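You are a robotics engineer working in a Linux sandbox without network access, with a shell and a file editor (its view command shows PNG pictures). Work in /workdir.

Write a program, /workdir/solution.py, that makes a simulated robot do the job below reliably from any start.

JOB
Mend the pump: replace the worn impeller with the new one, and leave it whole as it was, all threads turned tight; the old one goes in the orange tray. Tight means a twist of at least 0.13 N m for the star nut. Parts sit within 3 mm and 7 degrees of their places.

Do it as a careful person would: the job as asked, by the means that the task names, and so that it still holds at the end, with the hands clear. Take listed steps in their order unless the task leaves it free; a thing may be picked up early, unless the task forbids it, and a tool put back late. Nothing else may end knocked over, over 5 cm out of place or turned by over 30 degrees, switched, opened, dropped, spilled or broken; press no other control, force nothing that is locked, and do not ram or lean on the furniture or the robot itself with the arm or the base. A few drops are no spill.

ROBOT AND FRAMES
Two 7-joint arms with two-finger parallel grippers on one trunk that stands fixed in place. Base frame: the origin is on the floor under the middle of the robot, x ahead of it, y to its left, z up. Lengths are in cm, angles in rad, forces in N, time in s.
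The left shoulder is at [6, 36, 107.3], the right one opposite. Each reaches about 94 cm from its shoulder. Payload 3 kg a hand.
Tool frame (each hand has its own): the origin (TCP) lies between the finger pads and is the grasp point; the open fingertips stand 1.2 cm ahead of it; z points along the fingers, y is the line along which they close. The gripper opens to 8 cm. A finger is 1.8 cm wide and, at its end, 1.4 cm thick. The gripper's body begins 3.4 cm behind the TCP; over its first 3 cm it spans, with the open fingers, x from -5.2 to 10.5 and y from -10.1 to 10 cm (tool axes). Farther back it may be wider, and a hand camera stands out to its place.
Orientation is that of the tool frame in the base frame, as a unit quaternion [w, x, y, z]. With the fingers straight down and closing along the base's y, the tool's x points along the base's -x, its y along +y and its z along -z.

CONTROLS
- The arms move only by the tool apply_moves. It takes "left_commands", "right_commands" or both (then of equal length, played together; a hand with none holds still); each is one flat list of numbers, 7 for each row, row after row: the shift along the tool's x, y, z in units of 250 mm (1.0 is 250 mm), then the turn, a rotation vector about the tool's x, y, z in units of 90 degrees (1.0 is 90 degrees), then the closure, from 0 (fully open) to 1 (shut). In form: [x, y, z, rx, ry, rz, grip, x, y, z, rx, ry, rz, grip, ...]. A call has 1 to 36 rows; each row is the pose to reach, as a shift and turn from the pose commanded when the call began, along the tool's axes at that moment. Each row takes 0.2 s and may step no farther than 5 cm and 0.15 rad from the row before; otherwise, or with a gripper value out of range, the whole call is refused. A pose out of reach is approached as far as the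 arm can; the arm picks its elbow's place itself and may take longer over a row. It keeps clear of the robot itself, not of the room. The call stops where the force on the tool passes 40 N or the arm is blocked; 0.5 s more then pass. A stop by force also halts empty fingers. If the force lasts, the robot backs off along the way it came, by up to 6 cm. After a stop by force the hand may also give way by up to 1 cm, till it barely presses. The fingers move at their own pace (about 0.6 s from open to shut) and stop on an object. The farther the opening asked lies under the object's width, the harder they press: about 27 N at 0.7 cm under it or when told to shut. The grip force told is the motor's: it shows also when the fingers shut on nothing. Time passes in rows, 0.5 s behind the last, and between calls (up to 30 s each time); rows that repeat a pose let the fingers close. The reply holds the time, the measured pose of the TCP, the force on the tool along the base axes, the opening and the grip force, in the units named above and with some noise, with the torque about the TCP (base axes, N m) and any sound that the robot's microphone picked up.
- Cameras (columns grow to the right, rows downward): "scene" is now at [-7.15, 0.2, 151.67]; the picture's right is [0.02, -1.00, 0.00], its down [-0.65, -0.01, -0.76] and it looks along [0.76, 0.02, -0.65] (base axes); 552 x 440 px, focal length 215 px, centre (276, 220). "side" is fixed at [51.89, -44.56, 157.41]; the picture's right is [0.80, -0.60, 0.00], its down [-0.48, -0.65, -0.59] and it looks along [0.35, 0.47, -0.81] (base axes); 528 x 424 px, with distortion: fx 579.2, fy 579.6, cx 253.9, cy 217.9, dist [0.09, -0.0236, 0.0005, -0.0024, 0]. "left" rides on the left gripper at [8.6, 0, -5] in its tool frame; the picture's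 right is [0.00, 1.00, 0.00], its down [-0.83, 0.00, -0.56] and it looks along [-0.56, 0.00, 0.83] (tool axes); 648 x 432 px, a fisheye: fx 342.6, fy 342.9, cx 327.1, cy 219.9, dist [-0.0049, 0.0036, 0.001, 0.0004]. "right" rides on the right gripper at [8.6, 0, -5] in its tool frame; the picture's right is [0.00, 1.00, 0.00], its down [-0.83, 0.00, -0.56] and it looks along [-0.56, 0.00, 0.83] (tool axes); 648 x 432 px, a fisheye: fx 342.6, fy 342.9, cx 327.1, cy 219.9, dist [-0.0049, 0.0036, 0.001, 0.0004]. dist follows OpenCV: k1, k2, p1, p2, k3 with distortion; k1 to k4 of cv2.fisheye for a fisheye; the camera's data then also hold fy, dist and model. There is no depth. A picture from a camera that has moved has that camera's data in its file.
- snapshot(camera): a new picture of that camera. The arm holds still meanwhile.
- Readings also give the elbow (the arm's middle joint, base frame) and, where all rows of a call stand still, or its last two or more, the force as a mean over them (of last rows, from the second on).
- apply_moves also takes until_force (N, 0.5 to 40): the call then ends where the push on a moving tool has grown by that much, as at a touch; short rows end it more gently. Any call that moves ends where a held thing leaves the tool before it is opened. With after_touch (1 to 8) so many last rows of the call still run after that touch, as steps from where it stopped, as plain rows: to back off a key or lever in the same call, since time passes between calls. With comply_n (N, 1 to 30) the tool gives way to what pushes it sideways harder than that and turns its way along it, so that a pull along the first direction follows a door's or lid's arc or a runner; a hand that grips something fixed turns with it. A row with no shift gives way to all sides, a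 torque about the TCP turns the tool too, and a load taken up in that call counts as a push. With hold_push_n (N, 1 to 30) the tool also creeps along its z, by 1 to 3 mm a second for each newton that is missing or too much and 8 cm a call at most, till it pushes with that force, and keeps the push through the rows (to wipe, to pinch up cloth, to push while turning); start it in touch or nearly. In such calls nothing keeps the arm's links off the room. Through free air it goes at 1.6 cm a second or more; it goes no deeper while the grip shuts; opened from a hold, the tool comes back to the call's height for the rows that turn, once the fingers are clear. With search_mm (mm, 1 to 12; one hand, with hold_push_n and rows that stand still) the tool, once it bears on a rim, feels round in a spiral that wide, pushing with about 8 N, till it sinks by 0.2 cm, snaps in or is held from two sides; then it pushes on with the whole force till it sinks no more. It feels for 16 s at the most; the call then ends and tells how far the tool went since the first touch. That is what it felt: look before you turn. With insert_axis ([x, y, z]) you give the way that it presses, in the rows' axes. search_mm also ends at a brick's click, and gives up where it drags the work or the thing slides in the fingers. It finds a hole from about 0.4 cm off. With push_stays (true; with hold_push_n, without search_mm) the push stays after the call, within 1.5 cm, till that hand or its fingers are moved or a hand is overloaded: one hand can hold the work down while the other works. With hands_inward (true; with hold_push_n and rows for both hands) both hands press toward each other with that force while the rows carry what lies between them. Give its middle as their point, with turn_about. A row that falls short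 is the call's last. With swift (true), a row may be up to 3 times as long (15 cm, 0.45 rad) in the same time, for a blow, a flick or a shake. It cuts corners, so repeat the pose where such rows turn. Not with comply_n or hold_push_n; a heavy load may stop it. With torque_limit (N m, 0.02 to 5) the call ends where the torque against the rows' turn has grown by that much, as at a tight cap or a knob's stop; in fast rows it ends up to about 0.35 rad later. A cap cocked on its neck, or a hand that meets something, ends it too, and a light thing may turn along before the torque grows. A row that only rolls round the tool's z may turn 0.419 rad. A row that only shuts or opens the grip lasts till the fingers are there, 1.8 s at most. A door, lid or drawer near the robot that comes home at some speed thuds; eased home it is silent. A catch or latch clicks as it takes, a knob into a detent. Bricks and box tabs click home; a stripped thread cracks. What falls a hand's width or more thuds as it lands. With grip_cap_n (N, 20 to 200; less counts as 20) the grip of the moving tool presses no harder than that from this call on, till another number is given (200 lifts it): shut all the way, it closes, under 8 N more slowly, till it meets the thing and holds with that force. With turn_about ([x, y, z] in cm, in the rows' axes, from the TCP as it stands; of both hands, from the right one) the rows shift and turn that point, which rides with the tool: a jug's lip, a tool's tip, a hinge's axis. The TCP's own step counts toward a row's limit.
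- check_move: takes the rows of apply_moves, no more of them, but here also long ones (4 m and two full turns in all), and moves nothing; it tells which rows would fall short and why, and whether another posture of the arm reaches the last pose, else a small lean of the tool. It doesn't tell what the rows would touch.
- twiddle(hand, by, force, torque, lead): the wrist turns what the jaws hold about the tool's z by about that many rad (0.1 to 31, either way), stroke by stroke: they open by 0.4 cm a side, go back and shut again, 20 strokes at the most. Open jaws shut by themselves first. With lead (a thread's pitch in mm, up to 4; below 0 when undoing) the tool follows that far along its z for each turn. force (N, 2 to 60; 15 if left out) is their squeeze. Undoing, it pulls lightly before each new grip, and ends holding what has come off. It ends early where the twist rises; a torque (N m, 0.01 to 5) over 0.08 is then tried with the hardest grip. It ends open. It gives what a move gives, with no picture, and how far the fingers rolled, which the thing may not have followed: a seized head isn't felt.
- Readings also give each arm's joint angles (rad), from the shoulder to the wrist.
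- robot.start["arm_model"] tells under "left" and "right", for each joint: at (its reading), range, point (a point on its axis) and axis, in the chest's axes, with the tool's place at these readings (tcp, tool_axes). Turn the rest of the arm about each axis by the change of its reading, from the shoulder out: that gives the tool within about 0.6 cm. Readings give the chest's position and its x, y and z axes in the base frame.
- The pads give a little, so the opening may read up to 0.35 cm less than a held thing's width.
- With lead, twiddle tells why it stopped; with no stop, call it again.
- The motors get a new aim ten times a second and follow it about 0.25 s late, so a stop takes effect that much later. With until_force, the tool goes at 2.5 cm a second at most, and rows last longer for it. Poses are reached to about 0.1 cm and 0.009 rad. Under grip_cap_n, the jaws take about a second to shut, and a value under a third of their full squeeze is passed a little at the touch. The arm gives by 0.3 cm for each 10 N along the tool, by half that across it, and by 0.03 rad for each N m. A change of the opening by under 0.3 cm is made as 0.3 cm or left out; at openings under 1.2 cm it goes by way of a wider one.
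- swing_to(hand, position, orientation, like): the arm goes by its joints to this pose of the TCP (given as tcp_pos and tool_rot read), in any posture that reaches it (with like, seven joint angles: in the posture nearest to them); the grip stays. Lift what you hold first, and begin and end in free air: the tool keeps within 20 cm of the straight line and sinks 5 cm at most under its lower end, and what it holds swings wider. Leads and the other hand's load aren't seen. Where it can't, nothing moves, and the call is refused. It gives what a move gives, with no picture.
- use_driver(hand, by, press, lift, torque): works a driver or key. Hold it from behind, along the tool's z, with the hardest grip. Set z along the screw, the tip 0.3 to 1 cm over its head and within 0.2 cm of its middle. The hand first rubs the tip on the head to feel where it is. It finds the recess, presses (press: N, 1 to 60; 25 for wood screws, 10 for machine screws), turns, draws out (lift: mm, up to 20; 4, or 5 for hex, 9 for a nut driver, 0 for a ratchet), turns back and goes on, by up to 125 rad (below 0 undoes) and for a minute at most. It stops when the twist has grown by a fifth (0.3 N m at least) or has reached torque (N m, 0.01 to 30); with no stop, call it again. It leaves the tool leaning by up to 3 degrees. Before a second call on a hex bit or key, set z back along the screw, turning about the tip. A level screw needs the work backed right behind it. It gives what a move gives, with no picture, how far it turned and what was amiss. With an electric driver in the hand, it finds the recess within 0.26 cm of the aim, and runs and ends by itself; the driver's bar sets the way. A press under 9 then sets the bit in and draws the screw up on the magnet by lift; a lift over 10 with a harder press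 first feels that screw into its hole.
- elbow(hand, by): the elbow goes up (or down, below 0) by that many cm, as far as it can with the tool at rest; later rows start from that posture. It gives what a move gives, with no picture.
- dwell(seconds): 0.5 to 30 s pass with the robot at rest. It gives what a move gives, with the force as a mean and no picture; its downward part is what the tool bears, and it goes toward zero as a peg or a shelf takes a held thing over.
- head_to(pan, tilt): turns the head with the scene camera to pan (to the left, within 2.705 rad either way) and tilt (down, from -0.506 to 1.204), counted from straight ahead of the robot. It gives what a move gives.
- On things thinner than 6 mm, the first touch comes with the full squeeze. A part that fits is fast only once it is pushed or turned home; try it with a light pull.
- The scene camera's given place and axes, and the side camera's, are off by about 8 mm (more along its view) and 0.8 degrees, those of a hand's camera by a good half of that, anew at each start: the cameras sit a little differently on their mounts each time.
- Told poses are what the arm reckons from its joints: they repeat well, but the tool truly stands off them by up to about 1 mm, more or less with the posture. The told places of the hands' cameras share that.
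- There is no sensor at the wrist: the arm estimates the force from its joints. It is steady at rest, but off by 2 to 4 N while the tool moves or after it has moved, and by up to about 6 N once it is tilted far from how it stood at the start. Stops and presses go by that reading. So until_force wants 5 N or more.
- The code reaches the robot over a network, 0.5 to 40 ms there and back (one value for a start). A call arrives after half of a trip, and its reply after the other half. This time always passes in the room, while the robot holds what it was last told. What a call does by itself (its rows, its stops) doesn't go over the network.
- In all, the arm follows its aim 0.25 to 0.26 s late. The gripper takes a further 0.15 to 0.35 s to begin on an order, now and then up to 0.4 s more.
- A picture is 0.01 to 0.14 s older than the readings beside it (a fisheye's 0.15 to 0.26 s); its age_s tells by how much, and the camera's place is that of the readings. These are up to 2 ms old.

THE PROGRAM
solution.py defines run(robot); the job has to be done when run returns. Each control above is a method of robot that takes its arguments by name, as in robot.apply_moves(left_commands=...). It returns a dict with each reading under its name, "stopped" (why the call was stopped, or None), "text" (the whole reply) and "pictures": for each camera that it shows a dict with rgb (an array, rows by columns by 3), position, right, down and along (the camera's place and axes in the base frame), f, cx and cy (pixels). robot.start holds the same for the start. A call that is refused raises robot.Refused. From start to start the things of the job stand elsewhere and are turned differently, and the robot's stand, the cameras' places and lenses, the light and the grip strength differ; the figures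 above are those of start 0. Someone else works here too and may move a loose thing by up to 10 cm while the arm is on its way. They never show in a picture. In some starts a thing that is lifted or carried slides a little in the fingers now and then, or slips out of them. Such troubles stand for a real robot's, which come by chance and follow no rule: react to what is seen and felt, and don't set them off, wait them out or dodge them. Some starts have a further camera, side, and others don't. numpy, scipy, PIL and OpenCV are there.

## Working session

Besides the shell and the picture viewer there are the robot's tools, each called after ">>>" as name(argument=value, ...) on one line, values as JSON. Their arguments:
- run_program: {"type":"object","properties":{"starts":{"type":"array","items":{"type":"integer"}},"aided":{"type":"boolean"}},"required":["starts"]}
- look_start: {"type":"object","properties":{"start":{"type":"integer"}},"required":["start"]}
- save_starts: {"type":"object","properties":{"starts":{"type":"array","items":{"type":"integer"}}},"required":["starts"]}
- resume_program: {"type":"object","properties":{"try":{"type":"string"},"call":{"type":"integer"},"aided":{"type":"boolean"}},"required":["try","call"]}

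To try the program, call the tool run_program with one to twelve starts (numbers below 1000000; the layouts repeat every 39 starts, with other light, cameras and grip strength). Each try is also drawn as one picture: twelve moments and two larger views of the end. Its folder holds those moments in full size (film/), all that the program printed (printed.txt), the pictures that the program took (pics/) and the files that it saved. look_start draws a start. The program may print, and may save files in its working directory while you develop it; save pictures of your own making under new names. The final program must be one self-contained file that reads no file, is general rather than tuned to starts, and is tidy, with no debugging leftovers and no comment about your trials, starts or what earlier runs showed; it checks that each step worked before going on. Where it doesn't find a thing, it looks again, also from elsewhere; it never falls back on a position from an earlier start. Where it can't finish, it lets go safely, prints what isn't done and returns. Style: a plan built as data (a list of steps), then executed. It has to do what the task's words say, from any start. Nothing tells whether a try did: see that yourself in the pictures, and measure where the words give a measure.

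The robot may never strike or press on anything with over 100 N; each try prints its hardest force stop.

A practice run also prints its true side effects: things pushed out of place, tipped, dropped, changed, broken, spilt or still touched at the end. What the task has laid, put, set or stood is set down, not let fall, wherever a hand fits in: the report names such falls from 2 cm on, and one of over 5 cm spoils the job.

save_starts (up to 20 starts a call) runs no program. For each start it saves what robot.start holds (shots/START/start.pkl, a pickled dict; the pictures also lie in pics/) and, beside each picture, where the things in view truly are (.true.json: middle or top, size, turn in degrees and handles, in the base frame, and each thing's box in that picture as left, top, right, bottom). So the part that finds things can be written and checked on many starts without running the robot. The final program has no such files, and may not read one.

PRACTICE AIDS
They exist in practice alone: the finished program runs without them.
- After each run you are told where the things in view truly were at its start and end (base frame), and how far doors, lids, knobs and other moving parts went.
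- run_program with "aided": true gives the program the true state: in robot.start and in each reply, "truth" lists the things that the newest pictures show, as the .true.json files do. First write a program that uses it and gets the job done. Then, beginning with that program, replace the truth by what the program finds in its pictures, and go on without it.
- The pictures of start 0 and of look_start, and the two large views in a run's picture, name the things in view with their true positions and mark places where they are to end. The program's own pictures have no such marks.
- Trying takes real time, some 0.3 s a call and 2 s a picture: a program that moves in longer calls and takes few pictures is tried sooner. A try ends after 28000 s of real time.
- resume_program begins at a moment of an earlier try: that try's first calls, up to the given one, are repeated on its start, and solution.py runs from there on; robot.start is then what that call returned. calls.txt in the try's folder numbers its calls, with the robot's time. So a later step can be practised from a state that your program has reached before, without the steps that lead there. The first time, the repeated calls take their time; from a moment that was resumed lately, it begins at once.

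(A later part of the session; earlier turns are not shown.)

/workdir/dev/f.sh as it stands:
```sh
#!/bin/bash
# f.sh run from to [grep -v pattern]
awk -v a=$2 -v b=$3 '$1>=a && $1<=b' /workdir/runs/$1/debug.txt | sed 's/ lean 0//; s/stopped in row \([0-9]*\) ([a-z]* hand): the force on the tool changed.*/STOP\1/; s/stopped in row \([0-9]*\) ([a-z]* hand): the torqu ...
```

```bash
cd /workdir; grep -B6 -A2 "heard: pop" runs/027_start231/debug.txt | cut -c1-170; echo; grep -h "heard: pop" runs/02[4-7]*/debug.txt | cut -c1-130 | head -40; echo; for s in 213 229 220 230; do echo == $s; grep "##" runs/027_start$s/debug.txt | cut -c1-120; done
```

```text
  488.3     fit refit_pump [0.041, 0.021, -0.032, -0.002] [0.8]
  488.3     fit in_its_slot [-0.004, 0.002, -0.005, -0.0] [0.98]
  490.9   181 l n3 [76.97, 5.88, 87.25] yaw -20 lean 0 gap 2.23 F [0.8, 0.5, -1.1]  
  493.2   182 l n9 [76.96, 5.84, 83.21] yaw -20 lean 0 gap 2.23 F [0.9, -1.2, 0.8] {'until_force': 8} 
  494.4   183 l n3 [76.93, 5.88, 83.21] yaw -20 lean 0 gap 2.23 F [1.8, -0.2, 0.7]  
  495.3   184 l n1 [76.94, 5.94, 83.21] yaw -20 lean 0 gap 1.27 F [1.6, 2.2, 0.9]  
  496.6   185 l n4 [76.89, 5.85, 84.21] yaw -20 lean 0 gap 1.27 F [0.7, -1.1, -0.6] {'until_force': 14}  heard: pop
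  497.6   186 l n2 [77.02, 5.97, 84.64] yaw -20 lean 0 gap 1.27 F [0.9, -1.0, -1.4] {'until_force': 14} 
  498.7   187 l n3 [77.01, 5.97, 84.62] yaw -20 lean 0 gap 1.27 F [0.9, -1.0, -1.3]  
--
  622.6     fit refit_pump [0.713, -0.615, 0.476, -0.025] [0.3]
  622.6     fit refit_pump [0.568, -0.517, 0.609, 0.002] [0.36]
  622.6 ##   trouble: the pump does not look as it should
  634.8   253 l n20 [69.88, 16.8, 83.22] yaw -20 lean 1 gap 1.27 F [-5.8, 2.7, 12.7]  
  635.7   254 l n5 [70.11, 16.75, 83.03] yaw -20 lean 1 gap 1.27 F [-1.1, 0.7, -1.2]  stopped in row 3 (left hand): the force on the tool passed its limit at 44 N (the re
  635.7 ##   trouble: the left hand was stopped: stopped in row 3 (left hand): the force on the tool passed its limit at 44 N (the readings are from after the stop); the 
  637.6   255 l n8 [70.24, 16.75, 83.06] yaw -20 lean 1 gap 1.3 F [-4.0, 0.7, 2.6]  stopped in row 6 (left hand): the force on the tool passed its limit at 40 N (the read
  637.6 ##   trouble: the left hand was stopped: stopped in row 6 (left hand): the force on the tool passed its limit at 40 N (the readings are from after the stop); the 
  639.5   256 l n8 [70.28, 16.76, 83.07] yaw -20 lean 1 gap 1.3 F [-3.5, 0.0, 3.2]  stopped in row 5 (left hand): the force on the tool passed its limit at 53 N (the read

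  477.8   183 l n4 [77.0, 21.0, 84.32] yaw -10 lean 0 gap 1.3 F [0.3, -1.2, -0.8] {'until_force': 14}  heard: pop
  484.6   183 l n4 [81.82, 20.92, 84.16] yaw -10 lean 0 gap 1.3 F [0.3, -0.5, 1.8] {'until_force': 14}  heard: pop
  477.9   181 l n1 [76.79, 11.02, 83.27] yaw -20 lean 0 gap 1.3 F [0.8, 1.1, 0.2]   heard: pop
  475.2   183 l n4 [77.09, 10.91, 84.19] yaw -20 lean 0 gap 1.29 F [-0.4, -0.1, 0.1] {'until_force': 14}  heard: pop
  487.8   183 l n4 [76.94, 10.9, 84.22] yaw -20 lean 0 gap 1.29 F [-1.0, 0.5, -0.8] {'until_force': 14}  heard: pop
  484.2   183 l n4 [76.98, 15.76, 84.21] yaw -10 lean 0 gap 1.29 F [0.0, 0.3, 1.5] {'until_force': 14}  heard: pop
  479.2   181 l n1 [76.93, 10.96, 83.26] yaw -20 lean 0 gap 1.28 F [0.6, 1.6, 2.3]   heard: pop
  483.7   182 l n1 [76.96, 5.91, 83.22] yaw -20 lean 0 gap 1.28 F [1.0, -0.7, 0.6]   heard: pop
  483.3   175 l n4 [81.98, 11.0, 84.4] yaw -20 lean 11 gap 1.3 F [-0.3, 0.7, 1.0] {'until_force': 14}  heard: pop
  474.2   183 l n4 [76.97, 10.94, 84.28] yaw -20 lean 0 gap 1.29 F [-1.1, -1.9, -1.2] {'until_force': 14}  heard: pop
  485.2   182 l n4 [76.99, 5.96, 84.21] yaw -20 lean 0 gap 1.29 F [-0.3, 0.8, 2.6] {'until_force': 14}  heard: pop
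  481.9   183 l n4 [77.06, 15.97, 84.25] yaw -10 lean 0 gap 1.29 F [1.8, 1.3, -4.3] {'until_force': 14}  heard: pop
  490.8   184 l n4 [77.1, 11.02, 84.35] yaw -20 lean 0 gap 1.28 F [-0.1, 0.2, 1.2] {'until_force': 14}  heard: pop
  529.7   200 l n4 [82.02, 10.99, 84.43] yaw -20 lean 11 gap 1.28 F [1.2, -0.5, 0.4] {'until_force': 14}  heard: pop
  488.4   183 l n4 [76.89, 10.88, 84.31] yaw -20 lean 0 gap 1.28 F [0.9, 0.8, -1.4] {'until_force': 14}  heard: pop
  483.0   183 l n4 [76.97, 10.76, 84.32] yaw -20 lean 0 gap 1.28 F [1.2, -0.9, 1.2] {'until_force': 14}  heard: pop
  501.9   185 l n4 [77.11, 1.18, 84.18] yaw -20 lean 0 gap 1.27 F [-1.0, 0.6, -0.5] {'until_force': 14}  heard: pop
  494.1   183 l n4 [76.84, 6.0, 84.16] yaw -20 lean 0 gap 1.28 F [0.0, 0.6, -1.1] {'until_force': 14}  heard: pop
  497.4   184 l n4 [81.96, 15.92, 84.25] yaw -10 lean 0 gap 1.29 F [-3.3, 1.0, 1.0] {'until_force': 14}  heard: pop
  483.8   182 l n1 [77.01, 10.86, 83.4] yaw -20 lean 0 gap 1.29 F [1.4, 1.5, -0.7]   heard: pop
  503.4   185 l n4 [81.95, 11.1, 84.31] yaw -20 lean 11 gap 1.3 F [0.6, 0.0, -0.7] {'until_force': 14}  heard: pop
  497.9   185 l n4 [77.08, 1.18, 84.23] yaw -20 lean 0 gap 1.28 F [0.8, 1.1, -2.6] {'until_force': 14}  heard: pop
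  513.5   188 l n4 [77.21, 1.35, 84.08] yaw -20 lean 0 gap 1.27 F [0.6, 0.5, -1.3] {'until_force': 14}  heard: pop
  513.0   187 l n1 [81.95, 11.11, 83.3] yaw -20 lean 11 gap 1.27 F [-0.8, -1.6, 0.5]   heard: pop
  506.1   186 l n4 [82.03, 15.9, 84.18] yaw -10 lean 0 gap 1.29 F [0.3, 0.9, 0.7] {'until_force': 14}  heard: pop
  509.1   188 l n4 [76.96, 0.84, 84.17] yaw -20 lean 0 gap 1.28 F [0.0, 0.4, -1.6] {'until_force': 14}  heard: pop
  498.8   185 l n4 [77.03, 11.04, 84.38] yaw -20 lean 0 gap 1.27 F [0.5, 0.8, -0.7] {'until_force': 14}  heard: pop
  511.2   188 l n4 [77.11, 0.95, 84.27] yaw -20 lean 0 gap 1.29 F [0.3, 1.0, -1.0] {'until_force': 14}  heard: pop
  494.1   186 l n4 [76.89, 15.9, 84.39] yaw -10 lean 0 gap 1.29 F [-0.4, -0.9, -1.2] {'until_force': 14}  heard: pop
  493.8   186 l n4 [77.09, 10.96, 84.2] yaw -20 lean 0 gap 1.28 F [0.8, -0.3, 0.7] {'until_force': 14}  heard: pop
  500.3   186 l n4 [82.07, 15.83, 84.28] yaw -10 lean 0 gap 1.28 F [0.3, -1.0, 2.4] {'until_force': 14}  heard: pop
  486.4   182 l n4 [77.22, 11.01, 84.32] yaw -20 lean 0 gap 1.28 F [1.2, 0.8, -1.7] {'until_force': 14}  heard: pop
  509.4   187 l n1 [77.0, 0.96, 83.18] yaw -20 lean 0 gap 1.29 F [-0.3, -0.9, 0.3]   heard: pop
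  496.6   185 l n4 [76.89, 5.85, 84.21] yaw -20 lean 0 gap 1.27 F [0.7, -1.1, -0.6] {'until_force': 14}  heard: pop
  637.6   255 l n8 [70.24, 16.75, 83.06] yaw -20 lean 1 gap 1.3 F [-4.0, 0.7, 2.6]  stopped in row 6 (left hand): the force on the

== 213
    0.0 ## find the job board
    2.1 ## find the pump
    4.6 ## feel the board's height
   30.2 ## find the loose things
   57.7 ## take off star nut 1
  189.5 ## take off star nut 2
  315.3 ## take off star nut 3
  463.8 ## take off the housing
  498.0 ## pull off the keeper
  530.5 ## put the worn impeller in the tray
  567.4 ## put on the new impeller
  601.8 ## press on the keeper
  672.3 ##   trouble: the keeper does not go on
  761.7 ##   trouble: the keeper does not go on
  846.8 ##   trouble: the keeper does not go on
  926.0 ## put on the housing
  959.3 ## screw on star nut 1
 1124.8 ##   it bears a twist of 0.33 N m
 1124.8 ## screw on star nut 2
 1320.9 ##   it bears a twist of 0.43 N m
 1320.9 ## screw on star nut 3
 1628.1 ##   it bears a twist of 0.59 N m
 1628.1 ## go over star nut 1 again
 1656.2 ##   it bears a twist of 0.46 N m
 1656.2 ## go over star nut 2 again
 1679.1 ##   it bears a twist of 0.32 N m
 1679.1 ## go over star nut 3 again
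 1704.2 ##   it bears a twist of 0.47 N m
 1704.2 ## check the work
== 229
    0.0 ## find the job board
    2.9 ## find the pump
    5.8 ## feel the board's height
   32.0 ## find the loose things
   57.0 ## take off star nut 1
  186.4 ## take off star nut 2
  303.4 ##   trouble: the star nut has slipped out of the fingers
  306.9 ## take off star nut 3
  437.7 ## take off the housing
  473.3 ## pull off the keeper
  491.5 ##   trouble: the keeper has slipped out of the fingers
  494.6 ## put the worn impeller in the tray
  527.7 ## put on the new impeller
  555.9 ## press on the keeper
  562.2 ##   trouble: the keeper is not as it should be
  580.5 ##   trouble: the fingers missed the keeper
  599.3 ##   trouble: the fingers missed the keeper
  689.9 ##   trouble: the keeper does not go on
  694.2 ##   trouble: the keeper has slipped out of the fingers
  736.1 ## put on the housing
  768.6 ## screw on star nut 1
  912.3 ##   it bears a twist of 0.39 N m
  912.3 ## screw on star nut 2
 1051.9 ##   it bears a twist of 0.41 N m
 1051.9 ## screw on star nut 3
 1190.3 ##   it bears a twist of 0.49 N m
 1190.3 ## go over star nut 1 again
 1219.0 ##   it bears a twist of 0.39 N m
 1219.0 ## go over star nut 2 again
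 1246.2 ##   it bears a twist of 0.42 N m
 1246.2 ## go over star nut 3 again
 1272.0 ##   it bears a twist of 0.49 N m
 1272.0 ## check the work
== 220
    0.0 ## find the job board
    2.8 ## find the pump
    5.5 ## feel the board's height
   31.7 ## find the loose things
   58.5 ## take off star nut 1
  191.0 ## take off star nut 2
  316.7 ## take off star nut 3
  466.0 ## take off the housing
  500.9 ## pull off the keeper
  530.3 ## put the worn impeller in the tray
  620.4 ## put on the new impeller
  658.8 ## press on the keeper
  690.1 ## put on the housing
  724.2 ## screw on star nut 1
  735.2 ##   trouble: the hand has no way to get there
  750.9 ##   trouble: the hand has no way to get there
  766.8 ##   trouble: the hand has no way to get there
  915.9 ##   it bears a twist of 0.30 N m
  915.9 ## screw on star nut 2
 1049.6 ##   it bears a twist of 0.34 N m
 1049.6 ## screw on star nut 3
 1207.5 ##   it bears a twist of 0.26 N m
 1207.5 ## go over star nut 1 again
 1235.8 ##   it bears a twist of 0.33 N m
 1235.8 ## go over star nut 2 again
 1259.1 ##   it bears a twist of 0.27 N m
 1259.1 ## go over star nut 3 again
 1290.1 ##   it bears a twist of 0.28 N m
 1290.1 ## check the work
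== 230
    0.0 ## find the job board
    2.4 ## find the pump
    4.8 ## feel the board's height
   30.2 ## find the loose things
   57.5 ## take off star nut 1
  189.3 ## take off star nut 2
  315.7 ## take off star nut 3
  462.7 ## take off the housing
  497.2 ## pull off the keeper
  527.6 ## put the worn impeller in the tray
  589.4 ## put on the new impeller
  626.8 ## press on the keeper
  664.4 ## put on the housing
  696.7 ## screw on star nut 1
  869.4 ##   it bears a twist of 0.41 N m
  869.4 ## screw on star nut 2
  876.1 ##   trouble: the star nut is not as it should be
 1047.1 ##   it bears a twist of 0.40 N m
 1047.1 ## screw on star nut 3
 1314.5 ##   it bears a twist of 0.49 N m
 1314.5 ## go over star nut 1 again
 1343.4 ##   it bears a twist of 0.39 N m
 1343.4 ## go over star nut 2 again
 1367.7 ##   it bears a twist of 0.36 N m
 1367.7 ## go over star nut 3 again
 1391.3 ##   it bears a twist of 0.59 N m
 1391.3 ## check the work
```

```bash
cd /workdir; dev/f.sh 027_start213 567 700 " pic |things|went since" 170 | sed 's/stopped in row 2 (left hand)://'; grep "went since" runs/027_start213/debug.txt | sed 's/.*went since/went since/' | cut -c1-70
```

```text
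  567.4   219 l n4 [80.88, -11.35, 82.97] yaw 150 lean 44 gap 2.53 F [0.2, 0.2, -2.8]  
  567.4 ## put on the new impeller
  572.7   221 l n20 [70.15, -11.29, 82.45] yaw -112 lean 4 gap 2.53 F [-0.5, 0.0, -1.6]  
  576.6   222 l n17 [71.98, -18.52, 82.1] yaw -40 lean 27 gap 2.53 F [0.8, 0.3, -1.4]  
  576.6     fit locate [-0.005, 0.002, -0.0, -0.0] [0.69]
  578.4   224 l n3 [71.71, -18.51, 81.93] yaw -40 lean 22 gap 2.53 F [0.8, 0.9, -2.5]  
  580.5   225 l n8 [71.7, -18.53, 78.05] yaw -40 lean 22 gap 2.53 F [0.0, 0.8, -2.1] UF8 
  581.6   226 l n3 [71.8, -18.55, 78.02] yaw -40 lean 22 gap 2.53 F [0.2, 0.5, -2.4]  
  582.7   227 l n1 [71.81, -18.55, 78.08] yaw -40 lean 22 gap 1.57 F [0.1, 1.0, -0.4]  
  584.0   228 l n4 [71.82, -18.57, 79.5] yaw -40 lean 22 gap 1.57 F [0.3, 0.1, -2.2]  
  589.3   229 l n20 [74.84, -7.24, 87.22] yaw -51 lean 22 gap 1.53 F [0.8, -0.8, -2.7]  
  592.4   230 l n13 [77.09, 1.31, 86.09] yaw -60 lean 22 gap 1.53 F [1.1, 0.8, -1.9]  
  592.4     fit measure_load [-0.039, -0.022, 0.132, 0.001, 0.003, -0.03] [0.82]
  592.4     fit refit_pump [0.041, -0.24, 0.225, 0.002] [0.78]
  594.8   232 l n4 [77.15, 1.13, 86.34] yaw -50 lean 22 gap 1.53 F [0.4, 0.5, -3.0]  
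  599.6   233 l n20 [77.14, 1.14, 82.75] yaw -50 lean 22 gap 1.53 F [0.1, 0.1, -2.6] UF6 STOP20
  600.5   234 l n1 [77.14, 1.14, 82.74] yaw -50 lean 22 gap 2.53 F [0.1, -0.1, -3.0]  
  601.8   235 l n4 [77.15, 1.13, 86.73] yaw -50 lean 22 gap 2.53 F [0.9, 1.0, -3.8]  
  601.8     fit refit_pump [-0.024, -0.032, -0.041, 0.0] [0.79]
  601.8     fit in_its_slot [0.009, -0.001, 0.003, -0.0] [0.8]
  601.8 ## press on the keeper
  607.2   237 l n12 [65.61, 13.98, 80.92] yaw -0 lean 11 gap 2.23 F [-0.2, 0.5, -1.8]  
  607.9   238 l n1 [65.62, 13.97, 80.92] yaw -0 lean 11 gap 2.23 F [-0.3, 0.5, -1.7]  
  607.9     fit locate [-0.016, 0.014, -0.0, -0.0] [0.87]
  610.0   240 l n3 [65.61, 13.85, 80.93] yaw 0 lean 11 gap 2.23 F [-0.8, -0.1, -2.1]  
  612.3   241 l n9 [65.63, 13.88, 76.85] yaw -0 lean 11 gap 2.23 F [1.0, 0.7, -1.2] UF8 
  613.5   242 l n3 [65.6, 13.79, 76.88] yaw 0 lean 11 gap 2.23 F [1.7, 0.4, -1.5]  
  615.0   243 l n1 [65.61, 13.79, 76.88] yaw 0 lean 11 gap 1.27 F [1.4, 0.5, -1.8]  
  616.3   244 l n4 [65.61, 13.81, 78.36] yaw 0 lean 11 gap 1.27 F [0.2, 0.1, -3.3]  
  621.3   245 l n20 [73.28, 5.36, 86.18] yaw -13 lean 11 gap 1.27 F [0.7, 0.4, -2.0]  
  623.9   246 l n10 [77.12, 0.99, 85.07] yaw -20 lean 11 gap 1.27 F [0.9, 0.3, -1.8]  
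  623.9     fit measure_load [0.014, -0.005, 0.029, 0.0, -0.0, -0.0] [0.78]
  623.9     fit refit_pump [0.01, 0.092, -0.164, 0.001] [0.77]
  626.1   248 l n3 [77.14, 1.2, 84.88] yaw -20 lean 11 gap 1.27 F [0.1, 0.2, -2.0]  
  628.1   249 l n10 [77.18, 1.16, 84.08] yaw -20 lean 11 gap 1.27 F [0.7, 0.1, -2.2] UF6 STOP7
  629.4   250 l n6 [77.18, 1.14, 84.08] yaw -20 lean 11 gap 1.27 F [-0.3, -0.6, -2.9] UF8 STOP4
  637.1   251 l n2 [76.83, 1.3, 83.59] yaw -20 lean 12 gap 1.27 F [-0.7, -1.3, -1.3] {'hold_push_n': 6, 'search_mm': 2}  it sank and bears ag
  638.9   252 l n6 [77.1, 1.1, 84.88] yaw -20 lean 11 gap 1.27 F [0.2, -0.5, -2.2]  
  638.9     fit measure_load [0.004, -0.009, 0.012, 0.0, -0.0, -0.001] [0.82]
  638.9     fit refit_pump [0.0, 0.018, -0.025, 0.001] [0.77]
  641.1   254 l n3 [77.15, 1.2, 84.93] yaw -20 lean 11 gap 1.27 F [0.2, -0.9, -1.8]  
  643.2   255 l n11 [77.2, 1.17, 84.07] yaw -20 lean 11 gap 1.27 F [0.5, 0.0, -3.1] UF6 STOP8
  644.6   256 l n6 [77.19, 1.16, 84.08] yaw -20 lean 11 gap 1.27 F [0.3, 0.3, -2.0] UF8 STOP4
  653.9   257 l n2 [77.03, 1.33, 83.64] yaw -20 lean 11 gap 1.27 F [-2.4, 0.4, -1.2] {'hold_push_n': 6, 'search_mm': 3}  it sank and bears ag
  655.6   258 l n6 [77.23, 1.15, 84.87] yaw -20 lean 11 gap 1.27 F [-0.3, 0.0, -1.6]  
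  655.6     fit measure_load [-0.01, -0.003, 0.019, 0.0, 0.0, -0.0] [0.97]
  655.6     fit refit_pump [-0.03, 0.028, -0.02, -0.004] [0.76]
  657.9   260 l n3 [77.1, 1.19, 84.81] yaw -20 lean 11 gap 1.27 F [-0.7, -0.3, -3.2]  
  660.0   261 l n10 [77.12, 1.17, 84.04] yaw -20 lean 11 gap 1.27 F [-0.2, 0.3, -1.5] UF6 STOP7
  661.4   262 l n6 [77.16, 1.18, 84.04] yaw -20 lean 11 gap 1.27 F [0.5, 0.8, -1.2] UF8 STOP5
  672.3   263 l n2 [77.08, 1.31, 83.64] yaw -20 lean 11 gap 1.27 F [-4.0, 1.8, 0.1] {'hold_push_n': 6, 'search_mm': 4}  it sank and bears aga
  672.3 ##   trouble: the keeper does not go on
  677.2   264 l n20 [66.06, 13.89, 86.15] yaw 0 lean 11 gap 1.27 F [-0.5, 0.0, -1.8]  
  679.5   265 l n9 [65.84, 13.88, 79.91] yaw -0 lean 11 gap 1.27 F [0.1, -0.9, -2.7]  
  679.5     fit measure_load [-0.023, -0.008, -0.036, 0.0, -0.001, -0.001] [0.97]
  681.3   267 l n3 [65.96, 13.93, 79.94] yaw -0 lean 11 gap 1.27 F [0.0, -0.4, -2.2]  
  683.1   268 l n6 [65.84, 13.94, 77.35] yaw -0 lean 11 gap 1.27 F [-0.4, -0.3, -1.7] UF6 
  685.0   269 l n10 [65.94, 13.91, 76.8] yaw -0 lean 11 gap 1.27 F [-0.4, 0.2, -1.2] UF6 STOP7
  686.1   270 l n1 [65.94, 13.91, 76.8] yaw -0 lean 11 gap 2.27 F [-0.5, 0.2, -1.4]  
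  687.4   271 l n4 [65.88, 13.92, 80.75] yaw 0 lean 11 gap 2.27 F [0.4, -0.7, -1.7]  
  687.4     fit locate [-0.018, 0.022, -0.0, -0.0] [0.7]
  689.0   273 l n3 [65.92, 13.93, 82.23] yaw 0 lean 11 gap 2.27 F [-0.1, 0.1, -2.6]  
  691.7   274 l n11 [71.99, 1.11, 105.97] yaw 0 gap 7.97 F [-0.4, 0.2, -2.4]  
  692.4   275 l n1 [71.99, 1.12, 105.97] yaw 0 gap 7.97 F [-0.4, 0.3, -2.5]  
  696.2   277 l n11 [65.9, 14.02, 80.79] yaw -0 gap 2.15 F [-0.3, 0.4, -2.6]  
  697.0   278 l n1 [65.89, 14.02, 80.8] yaw -0 gap 2.15 F [-0.4, 0.5, -2.6]  
  697.0     fit locate [-0.011, 0.006, -0.0, 0.0] [0.98]
  698.9   280 l n3 [66.04, 13.96, 80.82] yaw -0 gap 2.15 F [-0.3, 0.2, -1.7]  
went since the first touch: [-0.32, 0.19, -0.47] | chest position: [-0
went since the first touch: [-0.21, 0.18, -0.44] | chest position: [0.
went since the first touch: [-0.12, 0.17, -0.4] | chest position: [-0.
went since the first touch: [-0.01, 0.06, -0.38] | chest position: [-0
went since the first touch: [0.03, 0.06, -0.4] | chest position: [-0.0
went since the first touch: [0.05, 0.09, -0.35] | chest position: [-0.
went since the first touch: [-0.15, 0.06, -0.44] | chest position: [-0
went since the first touch: [-0.19, 0.08, -0.43] | chest position: [0.
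went since the first touch: [-0.07, 0.08, -0.42] | chest position: [-0
went since the first touch: [-0.01, 0.08, -0.41] | chest position: [-0
went since the first touch: [-0.1, 0.01, -0.42] | chest position: [0.0
went since the first touch: [-0.09, 0.03, -0.31] | chest position: [0.
went since the first touch: [-0.12, 0.16, -0.38] | chest position: [0.
went since the first touch: [-0.09, 0.12, -0.43] | chest position: [-0
```

```bash
cd /workdir; dev/f.sh 027_start229 473 500 " pic |went since" 170 | sed 's/stopped in row 2 (left hand)://';echo ...;  dev/f.sh 027_start229 555 737 " pic |went since|refit" 150 | sed 's/stopped in row 2 (left hand)://'
```

```text
  473.3   173 l n4 [68.9, 32.51, 83.34] yaw -0 gap 3.84 F [1.1, -0.7, -0.9]  
  473.3     things oran(82,-9) hous(69,33) new (72,-7) star(70,21) star(75,22) star(73,27)
  473.3     fit locate [-0.007, -0.0, 0.0, -0.001] [0.86]
  473.3 ## pull off the keeper
  477.4   175 l n10 [77.2, 11.03, 87.28] yaw -20 gap 2.24 F [0.9, 1.7, 1.6]  
  478.1   176 l n1 [77.2, 11.03, 87.29] yaw -20 gap 2.24 F [0.6, 1.7, 1.5]  
  478.1     things oran(82,-9) hous(69,33) new (72,-7) star(75,22) star(73,27) star(70,21)
  478.1     fit refit_pump [-0.012, 0.007, -0.033, -0.001] [0.79]
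  478.1     fit in_its_slot [-0.005, -0.006, -0.007, -0.0] [0.97]
  480.8   178 l n3 [77.2, 11.03, 87.29] yaw -20 gap 2.24 F [0.8, 1.7, 1.7]  
  482.9   179 l n8 [77.25, 10.96, 83.37] yaw -20 gap 2.24 F [0.9, 0.2, 1.0] UF8 
  484.0   180 l n3 [77.26, 11.08, 83.27] yaw -20 gap 2.24 F [1.3, -0.7, 0.2]  
  485.1   181 l n1 [77.21, 11.02, 83.3] yaw -20 gap 1.28 F [1.9, -2.1, 0.7]  
  486.4   182 l n4 [77.22, 11.01, 84.32] yaw -20 gap 1.28 F [1.2, 0.8, -1.7] UF14  heard: pop
  487.4   183 l n2 [77.24, 11.0, 84.65] yaw -20 gap 1.28 F [1.8, 0.7, -2.0] UF14 
  488.5   184 l n3 [77.23, 11.0, 84.62] yaw -20 gap 1.28 F [1.7, 0.6, -2.1]  
  491.5   185 l n20 [70.31, 14.6, 86.16] yaw -20 gap 0.0 F [1.9, 0.0, 0.7]  stopped in row 11 (left hand): the held thing left the tool; the commanded pose is now the mea
  491.5 ##   trouble: the keeper has slipped out of the fingers
  493.9   186 l n9 [72.27, 9.71, 106.03] yaw 0 gap 8.0 F [2.0, 0.9, -0.8]  
  494.6   187 l n1 [72.27, 9.72, 106.02] yaw 0 gap 8.0 F [2.1, 1.0, -0.7]  
  494.6     things oran(82,-9) hous(69,33) new (72,-7) keep(69,19) star(75,22) star(73,27) star(70,21)
  494.6 ## put the worn impeller in the tray
  498.0   189 l n9 [77.3, 11.12, 86.48] yaw -0 lean 11 gap 2.5 F [1.5, -0.2, 0.2]  
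  498.7   190 l n1 [77.3, 11.11, 86.48] yaw -0 lean 11 gap 2.5 F [1.4, -0.3, 0.1]  
  498.7     fit refit_pump [-0.007, -0.06, -0.007, -0.003] [0.74]
  498.7     fit in_its_slot [-0.004, 0.04, 0.01, -0.0] [0.82]
...
  555.9   221 l n4 [77.21, 10.96, 86.31] yaw -0 gap 2.5 F [-0.2, 0.7, 0.3]  
  555.9     fit in_its_slot [-0.017, 0.009, 0.016, -0.0] [0.84]
  555.9 ## press on the keeper
  561.5   223 l n16 [69.42, 18.9, 80.75] yaw -90 gap 2.18 F [0.9, -0.2, 0.5]  
  562.2   224 l n1 [69.42, 18.89, 80.77] yaw -90 gap 2.18 F [0.8, -0.2, 0.5]  
  562.2     fit locate [-0.156, 0.062, -0.0, 0.0] [0.34]
  562.2 ##   trouble: the keeper is not as it should be
  563.9   226 l n3 [69.41, 18.92, 82.16] yaw -90 gap 2.18 F [0.5, -1.1, -1.0]  
  567.6   227 l n16 [72.22, 9.7, 106.0] yaw -0 gap 8.0 F [1.0, -0.6, -0.1]  
  568.4   228 l n1 [72.21, 9.7, 106.0] yaw -0 gap 8.0 F [0.8, -0.4, -0.1]  
  573.2   230 l n16 [69.43, 18.86, 80.73] yaw -90 gap 2.21 F [1.7, 0.0, 0.6]  
  574.0   231 l n1 [69.43, 18.86, 80.75] yaw -90 gap 2.21 F [1.6, 0.0, 0.7]  
  574.0     fit locate [-0.133, -0.01, -0.0, 0.0] [0.38]
  575.9   233 l n3 [69.23, 18.86, 80.72] yaw -90 gap 2.21 F [2.3, -0.4, 0.9]  
  578.2   234 l n9 [69.3, 18.91, 76.71] yaw -90 gap 2.21 F [1.5, -0.8, 2.1] UF8 
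  579.4   235 l n3 [69.3, 18.81, 76.68] yaw -90 gap 2.21 F [1.2, -0.6, 2.1]  
  580.5   236 l n1 [69.3, 18.81, 76.68] yaw -90 gap 1.66 F [1.2, -0.6, 2.0]  
  580.5 ##   trouble: the fingers missed the keeper
  581.6   237 l n1 [69.3, 18.81, 76.68] yaw -90 gap 2.18 F [1.2, -0.7, 2.1]  
  583.0   238 l n4 [69.31, 18.83, 82.2] yaw -90 gap 2.18 F [0.8, -0.1, 0.0]  
  586.7   239 l n16 [72.22, 9.72, 105.95] yaw -0 gap 7.97 F [0.6, 0.9, 0.5]  
  587.4   240 l n1 [72.22, 9.72, 105.94] yaw -0 gap 7.97 F [0.6, 1.0, 0.5]  
  592.3   242 l n16 [69.27, 18.76, 80.79] yaw -90 gap 2.14 F [-0.1, 0.5, 0.4]  
  593.1   243 l n1 [69.28, 18.76, 80.8] yaw -90 gap 2.14 F [0.0, 0.6, 0.7]  
  593.1     fit locate [-0.14, 0.018, -0.0, 0.0] [0.37]
  595.1   245 l n3 [69.19, 18.87, 80.66] yaw -90 gap 2.14 F [0.2, 0.0, 0.8]  
  597.2   246 l n8 [69.21, 18.85, 76.74] yaw -90 gap 2.14 F [1.3, -0.3, 1.2] UF8 
  598.3   247 l n3 [69.19, 18.75, 76.73] yaw -90 gap 2.14 F [1.0, 0.8, 1.0]  
  599.3   248 l n1 [69.19, 18.75, 76.73] yaw -90 gap 1.66 F [1.0, 0.6, 0.9]  
  599.3 ##   trouble: the fingers missed the keeper
  600.4   249 l n1 [69.19, 18.75, 76.73] yaw -90 gap 2.18 F [1.2, 0.6, 0.8]  
  601.7   250 l n4 [69.17, 18.82, 82.16] yaw -90 gap 2.18 F [1.3, -0.6, -1.0]  
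  605.5   251 l n16 [72.4, 9.69, 106.01] yaw -0 gap 7.97 F [1.3, 0.0, -0.8]  
  606.2   252 l n1 [72.4, 9.7, 106.01] yaw -0 gap 7.97 F [1.1, 0.0, -0.6]  
  611.0   254 l n16 [69.28, 18.73, 80.65] yaw -90 gap 2.24 F [1.2, -0.1, 0.5]  
  611.7   255 l n1 [69.29, 18.74, 80.67] yaw -90 gap 2.24 F [1.0, -0.1, 0.6]  
  611.7     fit locate [-0.087, 0.032, -0.0, 0.0] [0.37]
  613.7   257 l n3 [69.19, 18.82, 80.73] yaw -90 gap 2.24 F [1.3, -0.7, -0.7]  
  616.1   258 l n9 [69.18, 18.71, 76.73] yaw -90 gap 2.24 F [0.6, 0.6, 1.4] UF8 
  617.2   259 l n3 [69.18, 18.83, 76.72] yaw -90 gap 2.24 F [0.4, -0.1, 1.3]  
  618.3   260 l n1 [69.18, 18.83, 76.72] yaw -90 gap 1.63 F [0.5, -0.1, 1.3]  
  619.6   261 l n4 [69.16, 18.84, 78.18] yaw -90 gap 1.63 F [0.0, -0.3, -0.5]  
  624.5   262 l n20 [77.2, 10.97, 86.2] yaw -20 gap 1.63 F [0.9, 1.2, -0.1]  
  625.8   263 l n4 [77.19, 11.01, 84.79] yaw -20 gap 1.63 F [1.1, 0.7, 0.6]  
  625.8     fit measure_load [-0.051, 0.002, -0.108, -0.0, -0.0, -0.0] [0.59]
  625.8     things oran(82,-9) hous(69,33) worn(81,-7) star(75,22) star(73,27) star(70,21)
  628.2   265 l n3 [77.08, 11.02, 84.71] yaw -20 gap 1.63 F [1.5, 0.9, 0.7]  
  630.3   266 l n10 [77.16, 11.02, 83.86] yaw -20 gap 1.28 F [1.2, 0.8, 0.5] UF6 STOP8
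  631.6   267 l n6 [77.09, 11.0, 83.88] yaw -20 gap 1.28 F [1.2, 0.7, 0.6] UF8 STOP4
  648.5   268 l n2 [77.4, 11.65, 83.56] yaw -21 gap 1.28 F [-1.1, -1.1, 6.3] {'hold_push_n': 6, 'search_mm': 2} 
  650.4   269 l n6 [77.2, 11.01, 84.57] yaw -19 gap 1.28 F [0.8, 0.0, 1.2]  
  650.4     fit measure_load [0.058, -0.003, 0.134, 0.0, 0.001, 0.0] [0.47]
  652.7   271 l n3 [77.09, 10.93, 84.9] yaw -20 gap 1.28 F [1.3, 0.2, 0.5]  
  654.8   272 l n10 [77.03, 10.92, 83.86] yaw -20 gap 1.28 F [1.0, -0.3, 2.1] UF6 STOP8
  656.1   273 l n5 [77.03, 10.92, 83.86] yaw -20 gap 1.28 F [0.8, -0.8, 1.8] UF8 STOP4
  665.0   274 l n2 [76.6, 10.12, 83.59] yaw -20 lean 1 gap 1.28 F [3.3, 0.5, 3.1] {'hold_push_n': 6, 'search_mm': 3} 
  666.9   275 l n6 [77.08, 10.86, 84.73] yaw -20 gap 1.28 F [0.9, 0.1, 1.6]  
  666.9     fit measure_load [0.029, -0.001, 0.034, 0.0, 0.0, 0.0] [0.53]
  669.2   277 l n3 [77.18, 10.94, 84.94] yaw -20 gap 1.28 F [0.9, -0.2, 0.2]  
  671.4   278 l n10 [77.18, 10.91, 83.84] yaw -20 gap 1.28 F [1.2, 0.7, 2.5] UF6 STOP8
  672.8   279 l n5 [77.17, 10.92, 83.84] yaw -20 gap 1.28 F [1.2, 0.6, 2.5] UF8 STOP4
  689.9   280 l n2 [76.76, 9.57, 83.56] yaw -19 lean 1 gap 1.28 F [6.5, 3.0, 5.1] {'hold_push_n': 6, 'search_mm': 4} 
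  689.9 ##   trouble: the keeper does not go on
  694.2   281 l n20 [64.29, 15.81, 83.27] yaw -20 gap 0.0 F [1.5, 0.6, 1.3]  stopped in row 18 (left hand): the held thing left the tool; the commande
  694.2 ##   trouble: the keeper has slipped out of the fingers
  697.0   282 l n11 [72.34, 9.77, 105.98] yaw -0 gap 8.0 F [1.8, 0.4, 0.0]  
  697.7   283 l n1 [72.34, 9.78, 105.98] yaw -0 gap 8.0 F [1.8, 0.2, 0.1]  
  697.7     things oran(82,-9) hous(69,33) worn(81,-7) keep(62,17) star(75,22) star(73,27) star(70,21)
  701.7   285 l n11 [62.39, 16.6, 80.76] yaw -20 gap 2.18 F [2.0, 0.2, 0.7]  
  702.4   286 l n1 [62.39, 16.6, 80.77] yaw -20 gap 2.18 F [2.3, 0.3, 0.5]  
  702.4     fit locate [-0.022, 0.019, -0.0, 0.0] [0.97]
  704.5   288 l n3 [62.45, 16.71, 80.74] yaw -20 gap 2.18 F [2.1, -0.4, 0.3]  
  706.8   289 l n9 [62.42, 16.71, 76.7] yaw -20 gap 2.18 F [2.1, -1.1, 1.6] UF8 
  707.9   290 l n3 [62.45, 16.71, 76.71] yaw -20 gap 2.18 F [2.8, -1.3, 0.5]  
  709.1   291 l n1 [62.45, 16.71, 76.7] yaw -20 gap 1.28 F [2.8, -1.4, 0.5]  
  710.4   292 l n4 [62.47, 16.68, 78.24] yaw -20 gap 1.28 F [2.2, -0.1, -1.2]  
  715.4   293 l n20 [73.48, 12.39, 86.11] yaw -20 gap 1.28 F [1.5, 0.7, 0.6]  
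  717.5   294 l n8 [77.18, 10.81, 84.79] yaw -20 gap 1.28 F [0.6, 0.1, 0.9]  
  717.5     fit measure_load [0.005, 0.013, -0.022, -0.0, -0.0, 0.0] [0.92]
  717.5     things oran(82,-9) hous(69,33) worn(81,-7) star(75,22) star(73,27) star(70,21)
  719.8   296 l n3 [77.17, 10.94, 84.88] yaw -20 gap 1.28 F [0.1, -1.3, -0.2]  
  722.3   297 l n11 [77.19, 10.89, 83.71] yaw -20 gap 1.28 F [0.5, -1.0, 0.3] UF6 STOP10
  723.7   298 l n5 [77.19, 10.91, 83.71] yaw -20 gap 1.28 F [0.4, -1.2, 0.2] UF8 STOP4
  730.1   299 l n2 [77.13, 10.93, 83.42] yaw -20 lean 1 gap 1.28 F [3.3, -1.1, 0.8] {'hold_push_n': 6, 'search_mm': 2}  i
  733.7   300 l n16 [77.15, 10.9, 83.26] yaw -20 lean 1 gap 1.28 F [2.1, -0.2, 3.6] UF23 STOP15
  734.8   301 l n1 [77.08, 11.01, 83.19] yaw -20 gap 2.18 F [1.8, 0.2, 0.1]  
  736.1   302 l n4 [77.04, 10.98, 87.24] yaw -20 gap 2.18 F [1.0, 0.3, -0.5]  
  736.1     fit in_its_slot [-0.002, -0.007, -0.006, -0.0] [0.95]
  736.1 ## put on the housing
```

```bash
cd /workdir; dev/f.sh 027_start220 724 800 " pic |went since|refit" 150 | sed 's/stopped in row 2 (left hand)://'; echo; dev/f.sh 027_start230 1047 1315 " pic |went since|refit|things| n1 " 130 | sed 's/stopped in row 2 (left hand)://' | awk 'NR<45 || NR%3==0'
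```

```text
  724.2   296 l n4 [82.13, 11.03, 87.96] yaw -1 lean 11 gap 3.85 F [0.7, 0.6, 1.2]  
  724.2     fit in_its_slot [0.0, -0.001, 0.001, -0.0] [0.85]
  724.2 ## screw on star nut 1
  733.8   298 l n20 [80.38, 17.06, 80.72] yaw 80 lean 33 gap 2.95 F [-0.7, 0.4, -0.5]  
  734.5   299 l n1 [80.47, 17.02, 80.8] yaw 80 lean 33 gap 2.95 F [-0.9, 0.2, -0.1]  
  735.2   300 l n1 [80.47, 17.03, 80.81] yaw 80 lean 33 gap 2.95 F [-1.0, 0.0, 0.1]  
  735.2     things oran(87,-8) worn(87,-8) star(71,19) star(80,17) star(74,26)
  735.2     fit locate [-0.593, -0.491, -0.0, -0.0] [0.47]
  735.2 ##   trouble: the hand has no way to get there
  738.0   302 l n3 [80.42, 17.03, 83.99] yaw 80 lean 33 gap 2.95 F [-1.0, 0.0, -1.9]  
  742.3   303 l n19 [77.22, 11.5, 106.05] yaw 0 gap 7.95 F [-0.8, -0.9, -0.5]  
  743.0   304 l n1 [77.22, 11.5, 106.04] yaw 0 gap 7.95 F [-0.7, -0.9, -0.5]  
  743.0     fit is_shadow [-0.138, -0.022, -0.0, -0.0] [0.9]
  743.0     things oran(87,-8) worn(87,-8) star(71,19) star(74,26) star(80,17)
  750.2   306 l n19 [80.57, 17.22, 80.76] yaw 80 lean 33 gap 2.85 F [-0.9, -0.9, -1.7]  
  750.9   307 l n1 [80.57, 17.22, 80.78] yaw 80 lean 33 gap 2.85 F [-0.9, -0.8, -1.7]  
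  750.9     fit locate [-0.755, -0.447, -0.0, 0.0] [0.45]
  750.9 ##   trouble: the hand has no way to get there
  753.8   309 l n3 [80.58, 17.23, 84.07] yaw 80 lean 33 gap 2.85 F [-1.3, -0.9, -1.3]  
  758.1   310 l n19 [77.21, 11.36, 105.97] yaw 0 gap 8.0 F [1.5, 0.1, -0.1]  
  758.8   311 l n1 [77.21, 11.36, 105.96] yaw 0 gap 8.0 F [1.6, 0.2, 0.2]  
  758.8     fit is_shadow [-0.128, -0.001, -0.0, -0.0] [0.9]
  766.1   313 l n19 [80.52, 17.14, 80.83] yaw 80 lean 33 gap 2.85 F [-1.6, 0.1, -1.6]  
  766.8   314 l n1 [80.51, 17.14, 80.85] yaw 80 lean 33 gap 2.85 F [-1.8, 0.0, -1.7]  
  766.8     fit locate [-0.688, -0.466, -0.0, -0.0] [0.38]
  766.8 ##   trouble: the hand has no way to get there
  769.7   316 l n3 [80.51, 17.14, 84.03] yaw 80 lean 33 gap 2.85 F [-0.9, -0.6, -1.7]  
  774.0   317 l n19 [77.13, 11.48, 106.0] yaw 0 gap 8.0 F [1.1, -0.8, -0.4]  
  774.8   318 l n1 [77.13, 11.48, 105.99] yaw 0 gap 8.0 F [1.3, -0.9, -0.5]  
  774.8     fit is_shadow [-0.109, 0.012, -0.0, -0.0] [0.89]
  782.1   320 l n19 [80.62, 16.95, 80.76] yaw 80 lean 33 gap 2.92 F [-2.1, -1.9, -0.4]  
  782.8   321 l n1 [80.61, 16.95, 80.77] yaw 80 lean 33 gap 2.92 F [-2.1, -2.0, -0.5]  
  782.8     fit locate [-0.082, -0.011, 0.0, -0.0] [0.58]
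  785.7   323 l n3 [80.36, 17.07, 80.77] yaw 80 lean 33 gap 2.92 F [-1.1, -1.4, -1.4]  
  787.8   324 l n8 [80.35, 17.07, 76.78] yaw 80 lean 33 gap 2.92 F [-2.7, -1.1, -1.2] UF8 
  789.0   325 l n3 [80.45, 17.12, 76.77] yaw 80 lean 33 gap 2.92 F [-2.7, 0.2, -1.6]  
  790.1   326 l n1 [80.45, 17.12, 76.77] yaw 80 lean 33 gap 1.98 F [-2.7, -0.1, -1.5]  
  791.4   327 l n4 [80.36, 17.12, 78.28] yaw 80 lean 33 gap 1.98 F [-0.5, -0.3, -0.6]  
  796.3   328 l n20 [70.37, 15.94, 86.01] yaw -9 lean 33 gap 1.98 F [1.0, -0.5, -2.7]  

 1047.1   435 l n4 [74.47, 4.39, 88.0] yaw -48 gap 2.43 F [-2.0, -0.7, -0.3]  
 1047.1     fit in_its_slot [0.023, 0.02, -0.016, 0.0] [0.6]
 1047.1     fit in_its_slot [0.02, 0.021, -0.252, 0.0] [0.6]
 1047.1     fit in_its_slot [0.017, 0.014, 0.003, 0.0] [0.36]
 1047.1     fit in_its_slot [0.019, 0.016, -0.033, 0.0] [0.31]
 1047.1 ##   it bears a twist of 0.40 N m
 1047.1 ## screw on star nut 3
 1052.1   437 l n9 [69.66, 16.13, 80.63] yaw -20 lean 11 gap 2.94 F [-2.1, -2.3, -0.1]  
 1052.8     fit locate [-0.027, -0.01, 0.0, -0.0] [0.7]
 1054.9   440 l n3 [69.66, 16.12, 80.64] yaw -20 lean 11 gap 2.94 F [-1.8, -2.6, 0.1]  
 1057.1   441 l n8 [69.64, 16.13, 76.65] yaw -20 lean 11 gap 2.94 F [-2.2, -1.5, 1.9] UF8 
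 1058.2   442 l n3 [69.63, 16.1, 76.67] yaw -20 lean 11 gap 2.94 F [-1.5, -1.9, 1.0]  
 1060.7   444 l n4 [69.62, 16.1, 78.14] yaw -20 lean 11 gap 1.92 F [-1.8, -1.8, 0.2]  
 1065.8   445 l n20 [75.91, 7.65, 87.08] yaw -20 lean 11 gap 1.92 F [-0.8, -2.1, -0.3]  
 1068.9   446 l n13 [81.11, 0.94, 85.78] yaw -20 lean 11 gap 1.92 F [-0.4, -3.3, 1.5]  
 1068.9     fit measure_load [-0.033, -0.03, -0.072, 0.0, 0.001, -0.001] [0.78]
 1072.4   448 l n3 [81.11, 0.81, 85.63] yaw -20 lean 11 gap 1.92 F [-0.6, -3.4, 2.1]  
 1075.0   449 l n9 [81.15, 0.9, 84.52] yaw -20 lean 11 gap 1.92 F [-2.2, -2.0, 1.0] UF6 STOP9
 1077.5   451 l n4 [81.06, 0.87, 88.52] yaw -20 lean 11 gap 2.94 F [-1.5, -2.7, 0.8]  
 1077.5     fit in_its_slot [0.004, 0.012, -0.033, -0.0] [0.57]
 1077.5     fit in_its_slot [0.005, 0.009, 0.192, -0.0] [0.56]
 1077.5     fit in_its_slot [0.004, 0.02, -0.136, -0.0] [0.42]
 1077.5     fit in_its_slot [0.004, 0.015, -0.082, -0.0] [0.27]
 1082.3   453 l n10 [81.16, 0.84, 88.28] yaw -48 lean 27 gap 2.94 F [-0.5, -3.7, 1.2]  
 1082.3     fit in_its_slot [0.009, 0.015, -0.041, 0.0] [0.74]
 1082.3     fit in_its_slot [-0.01, -0.004, 0.015, -0.0] [0.36]
 1082.3     fit in_its_slot [-0.008, 0.0, -0.044, -0.0] [0.44]
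 1082.3     fit in_its_slot [-0.007, -0.0, -0.058, -0.0] [0.43]
 1085.8   455 l n3 [81.06, 0.83, 88.19] yaw -48 lean 27 gap 2.94 F [-1.6, -3.4, 1.7]  
 1088.0   457 l n3 [81.09, 0.82, 86.79] yaw -48 lean 27 gap 2.43 F [-2.8, -2.0, 1.5]  
 1089.9   458 l n7 [81.11, 0.73, 84.24] yaw -48 lean 27 gap 2.43 F [-2.0, -1.6, 2.7] UF8 
 1091.1   459 l n3 [81.1, 0.83, 84.22] yaw -48 lean 27 gap 2.43 F [-2.1, -2.5, 2.8]  
 1094.4   460 l n30 [81.07, 0.81, 84.21] yaw -48 lean 27 gap 2.4 F [-2.0, -3.2, 1.1] SW TORQUE11
 1098.5   462 l n14 [81.12, 0.79, 84.31] yaw 36 lean 27 gap 2.4 F [-0.8, -0.3, -1.5]  
 1112.8   479 l n3 [81.1, 0.74, 84.16] yaw -48 lean 27 gap 2.49 F [-2.6, -2.5, 0.2]  
 1123.4   480 l n30 [81.12, 0.84, 84.22] yaw -48 lean 27 gap 2.49 F [-1.6, -4.1, 2.1] SW 
 1124.6   481 l n3 [81.1, 0.7, 84.22] yaw -48 lean 27 gap 2.49 F [-1.0, -3.6, 1.5]  
 1135.1   482 l n30 [81.11, 0.79, 84.25] yaw -48 lean 27 gap 2.4 F [-1.8, -3.4, 2.0] SW 
 1136.2   483 l n3 [81.03, 0.81, 84.16] yaw -48 lean 27 gap 2.4 F [-0.9, -3.3, 1.8]  
 1138.1   484 l n30 [81.04, 0.82, 84.16] yaw 36 lean 27 gap 1.98 F [0.4, 0.5, -1.4] SW TORQUE6
 1140.4   486 l n3 [81.07, 0.8, 84.26] yaw 36 lean 27 gap 2.49 F [0.4, -0.5, -1.4]  
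 1154.9   503 l n3 [81.15, 0.82, 84.18] yaw -48 lean 27 gap 2.49 F [-3.3, -2.3, 1.4]  
 1164.7   504 l n30 [81.08, 0.81, 84.28] yaw -48 lean 27 gap 2.49 F [-1.3, -3.9, 2.0] SW 
 1165.8   505 l n3 [81.09, 0.82, 84.15] yaw -48 lean 27 gap 2.49 F [-2.0, -3.6, 1.1]  
 1176.5   506 l n30 [81.13, 0.75, 84.2] yaw -48 lean 27 gap 2.49 F [-2.1, -4.4, -0.8] SW 
 1185.2   510 l n3 [81.13, 0.81, 84.21] yaw 36 lean 27 gap 2.46 F [-1.0, -0.4, -0.6]  
 1211.0   530 l n3 [81.12, 0.79, 84.22] yaw 36 lean 27 gap 2.49 F [-1.4, 1.2, -0.3]  
 1235.8   550 l n3 [81.08, 0.8, 84.23] yaw 36 lean 27 gap 2.49 F [-1.6, -0.6, -0.4]  
 1260.8   569 l n3 [81.11, 0.81, 84.15] yaw -48 lean 27 gap 2.46 F [-2.5, -3.6, 0.1]  
 1281.1   572 l n30 [81.11, 0.94, 84.23] yaw -48 lean 27 gap 2.43 F [-3.0, -3.0, -0.7] SW 
 1292.1   575 l n3 [81.05, 0.72, 84.23] yaw -48 lean 27 gap 2.46 F [-0.7, -3.5, -0.3]  
 1314.5   586 l n4 [81.06, 0.84, 88.19] yaw -0 lean 27 gap 2.49 F [-1.3, -1.5, 0.0]  
 1314.5     fit in_its_slot [-0.003, -0.011, 0.029, -0.0] [0.37]
 1314.5 ## go over star nut 1 again
```

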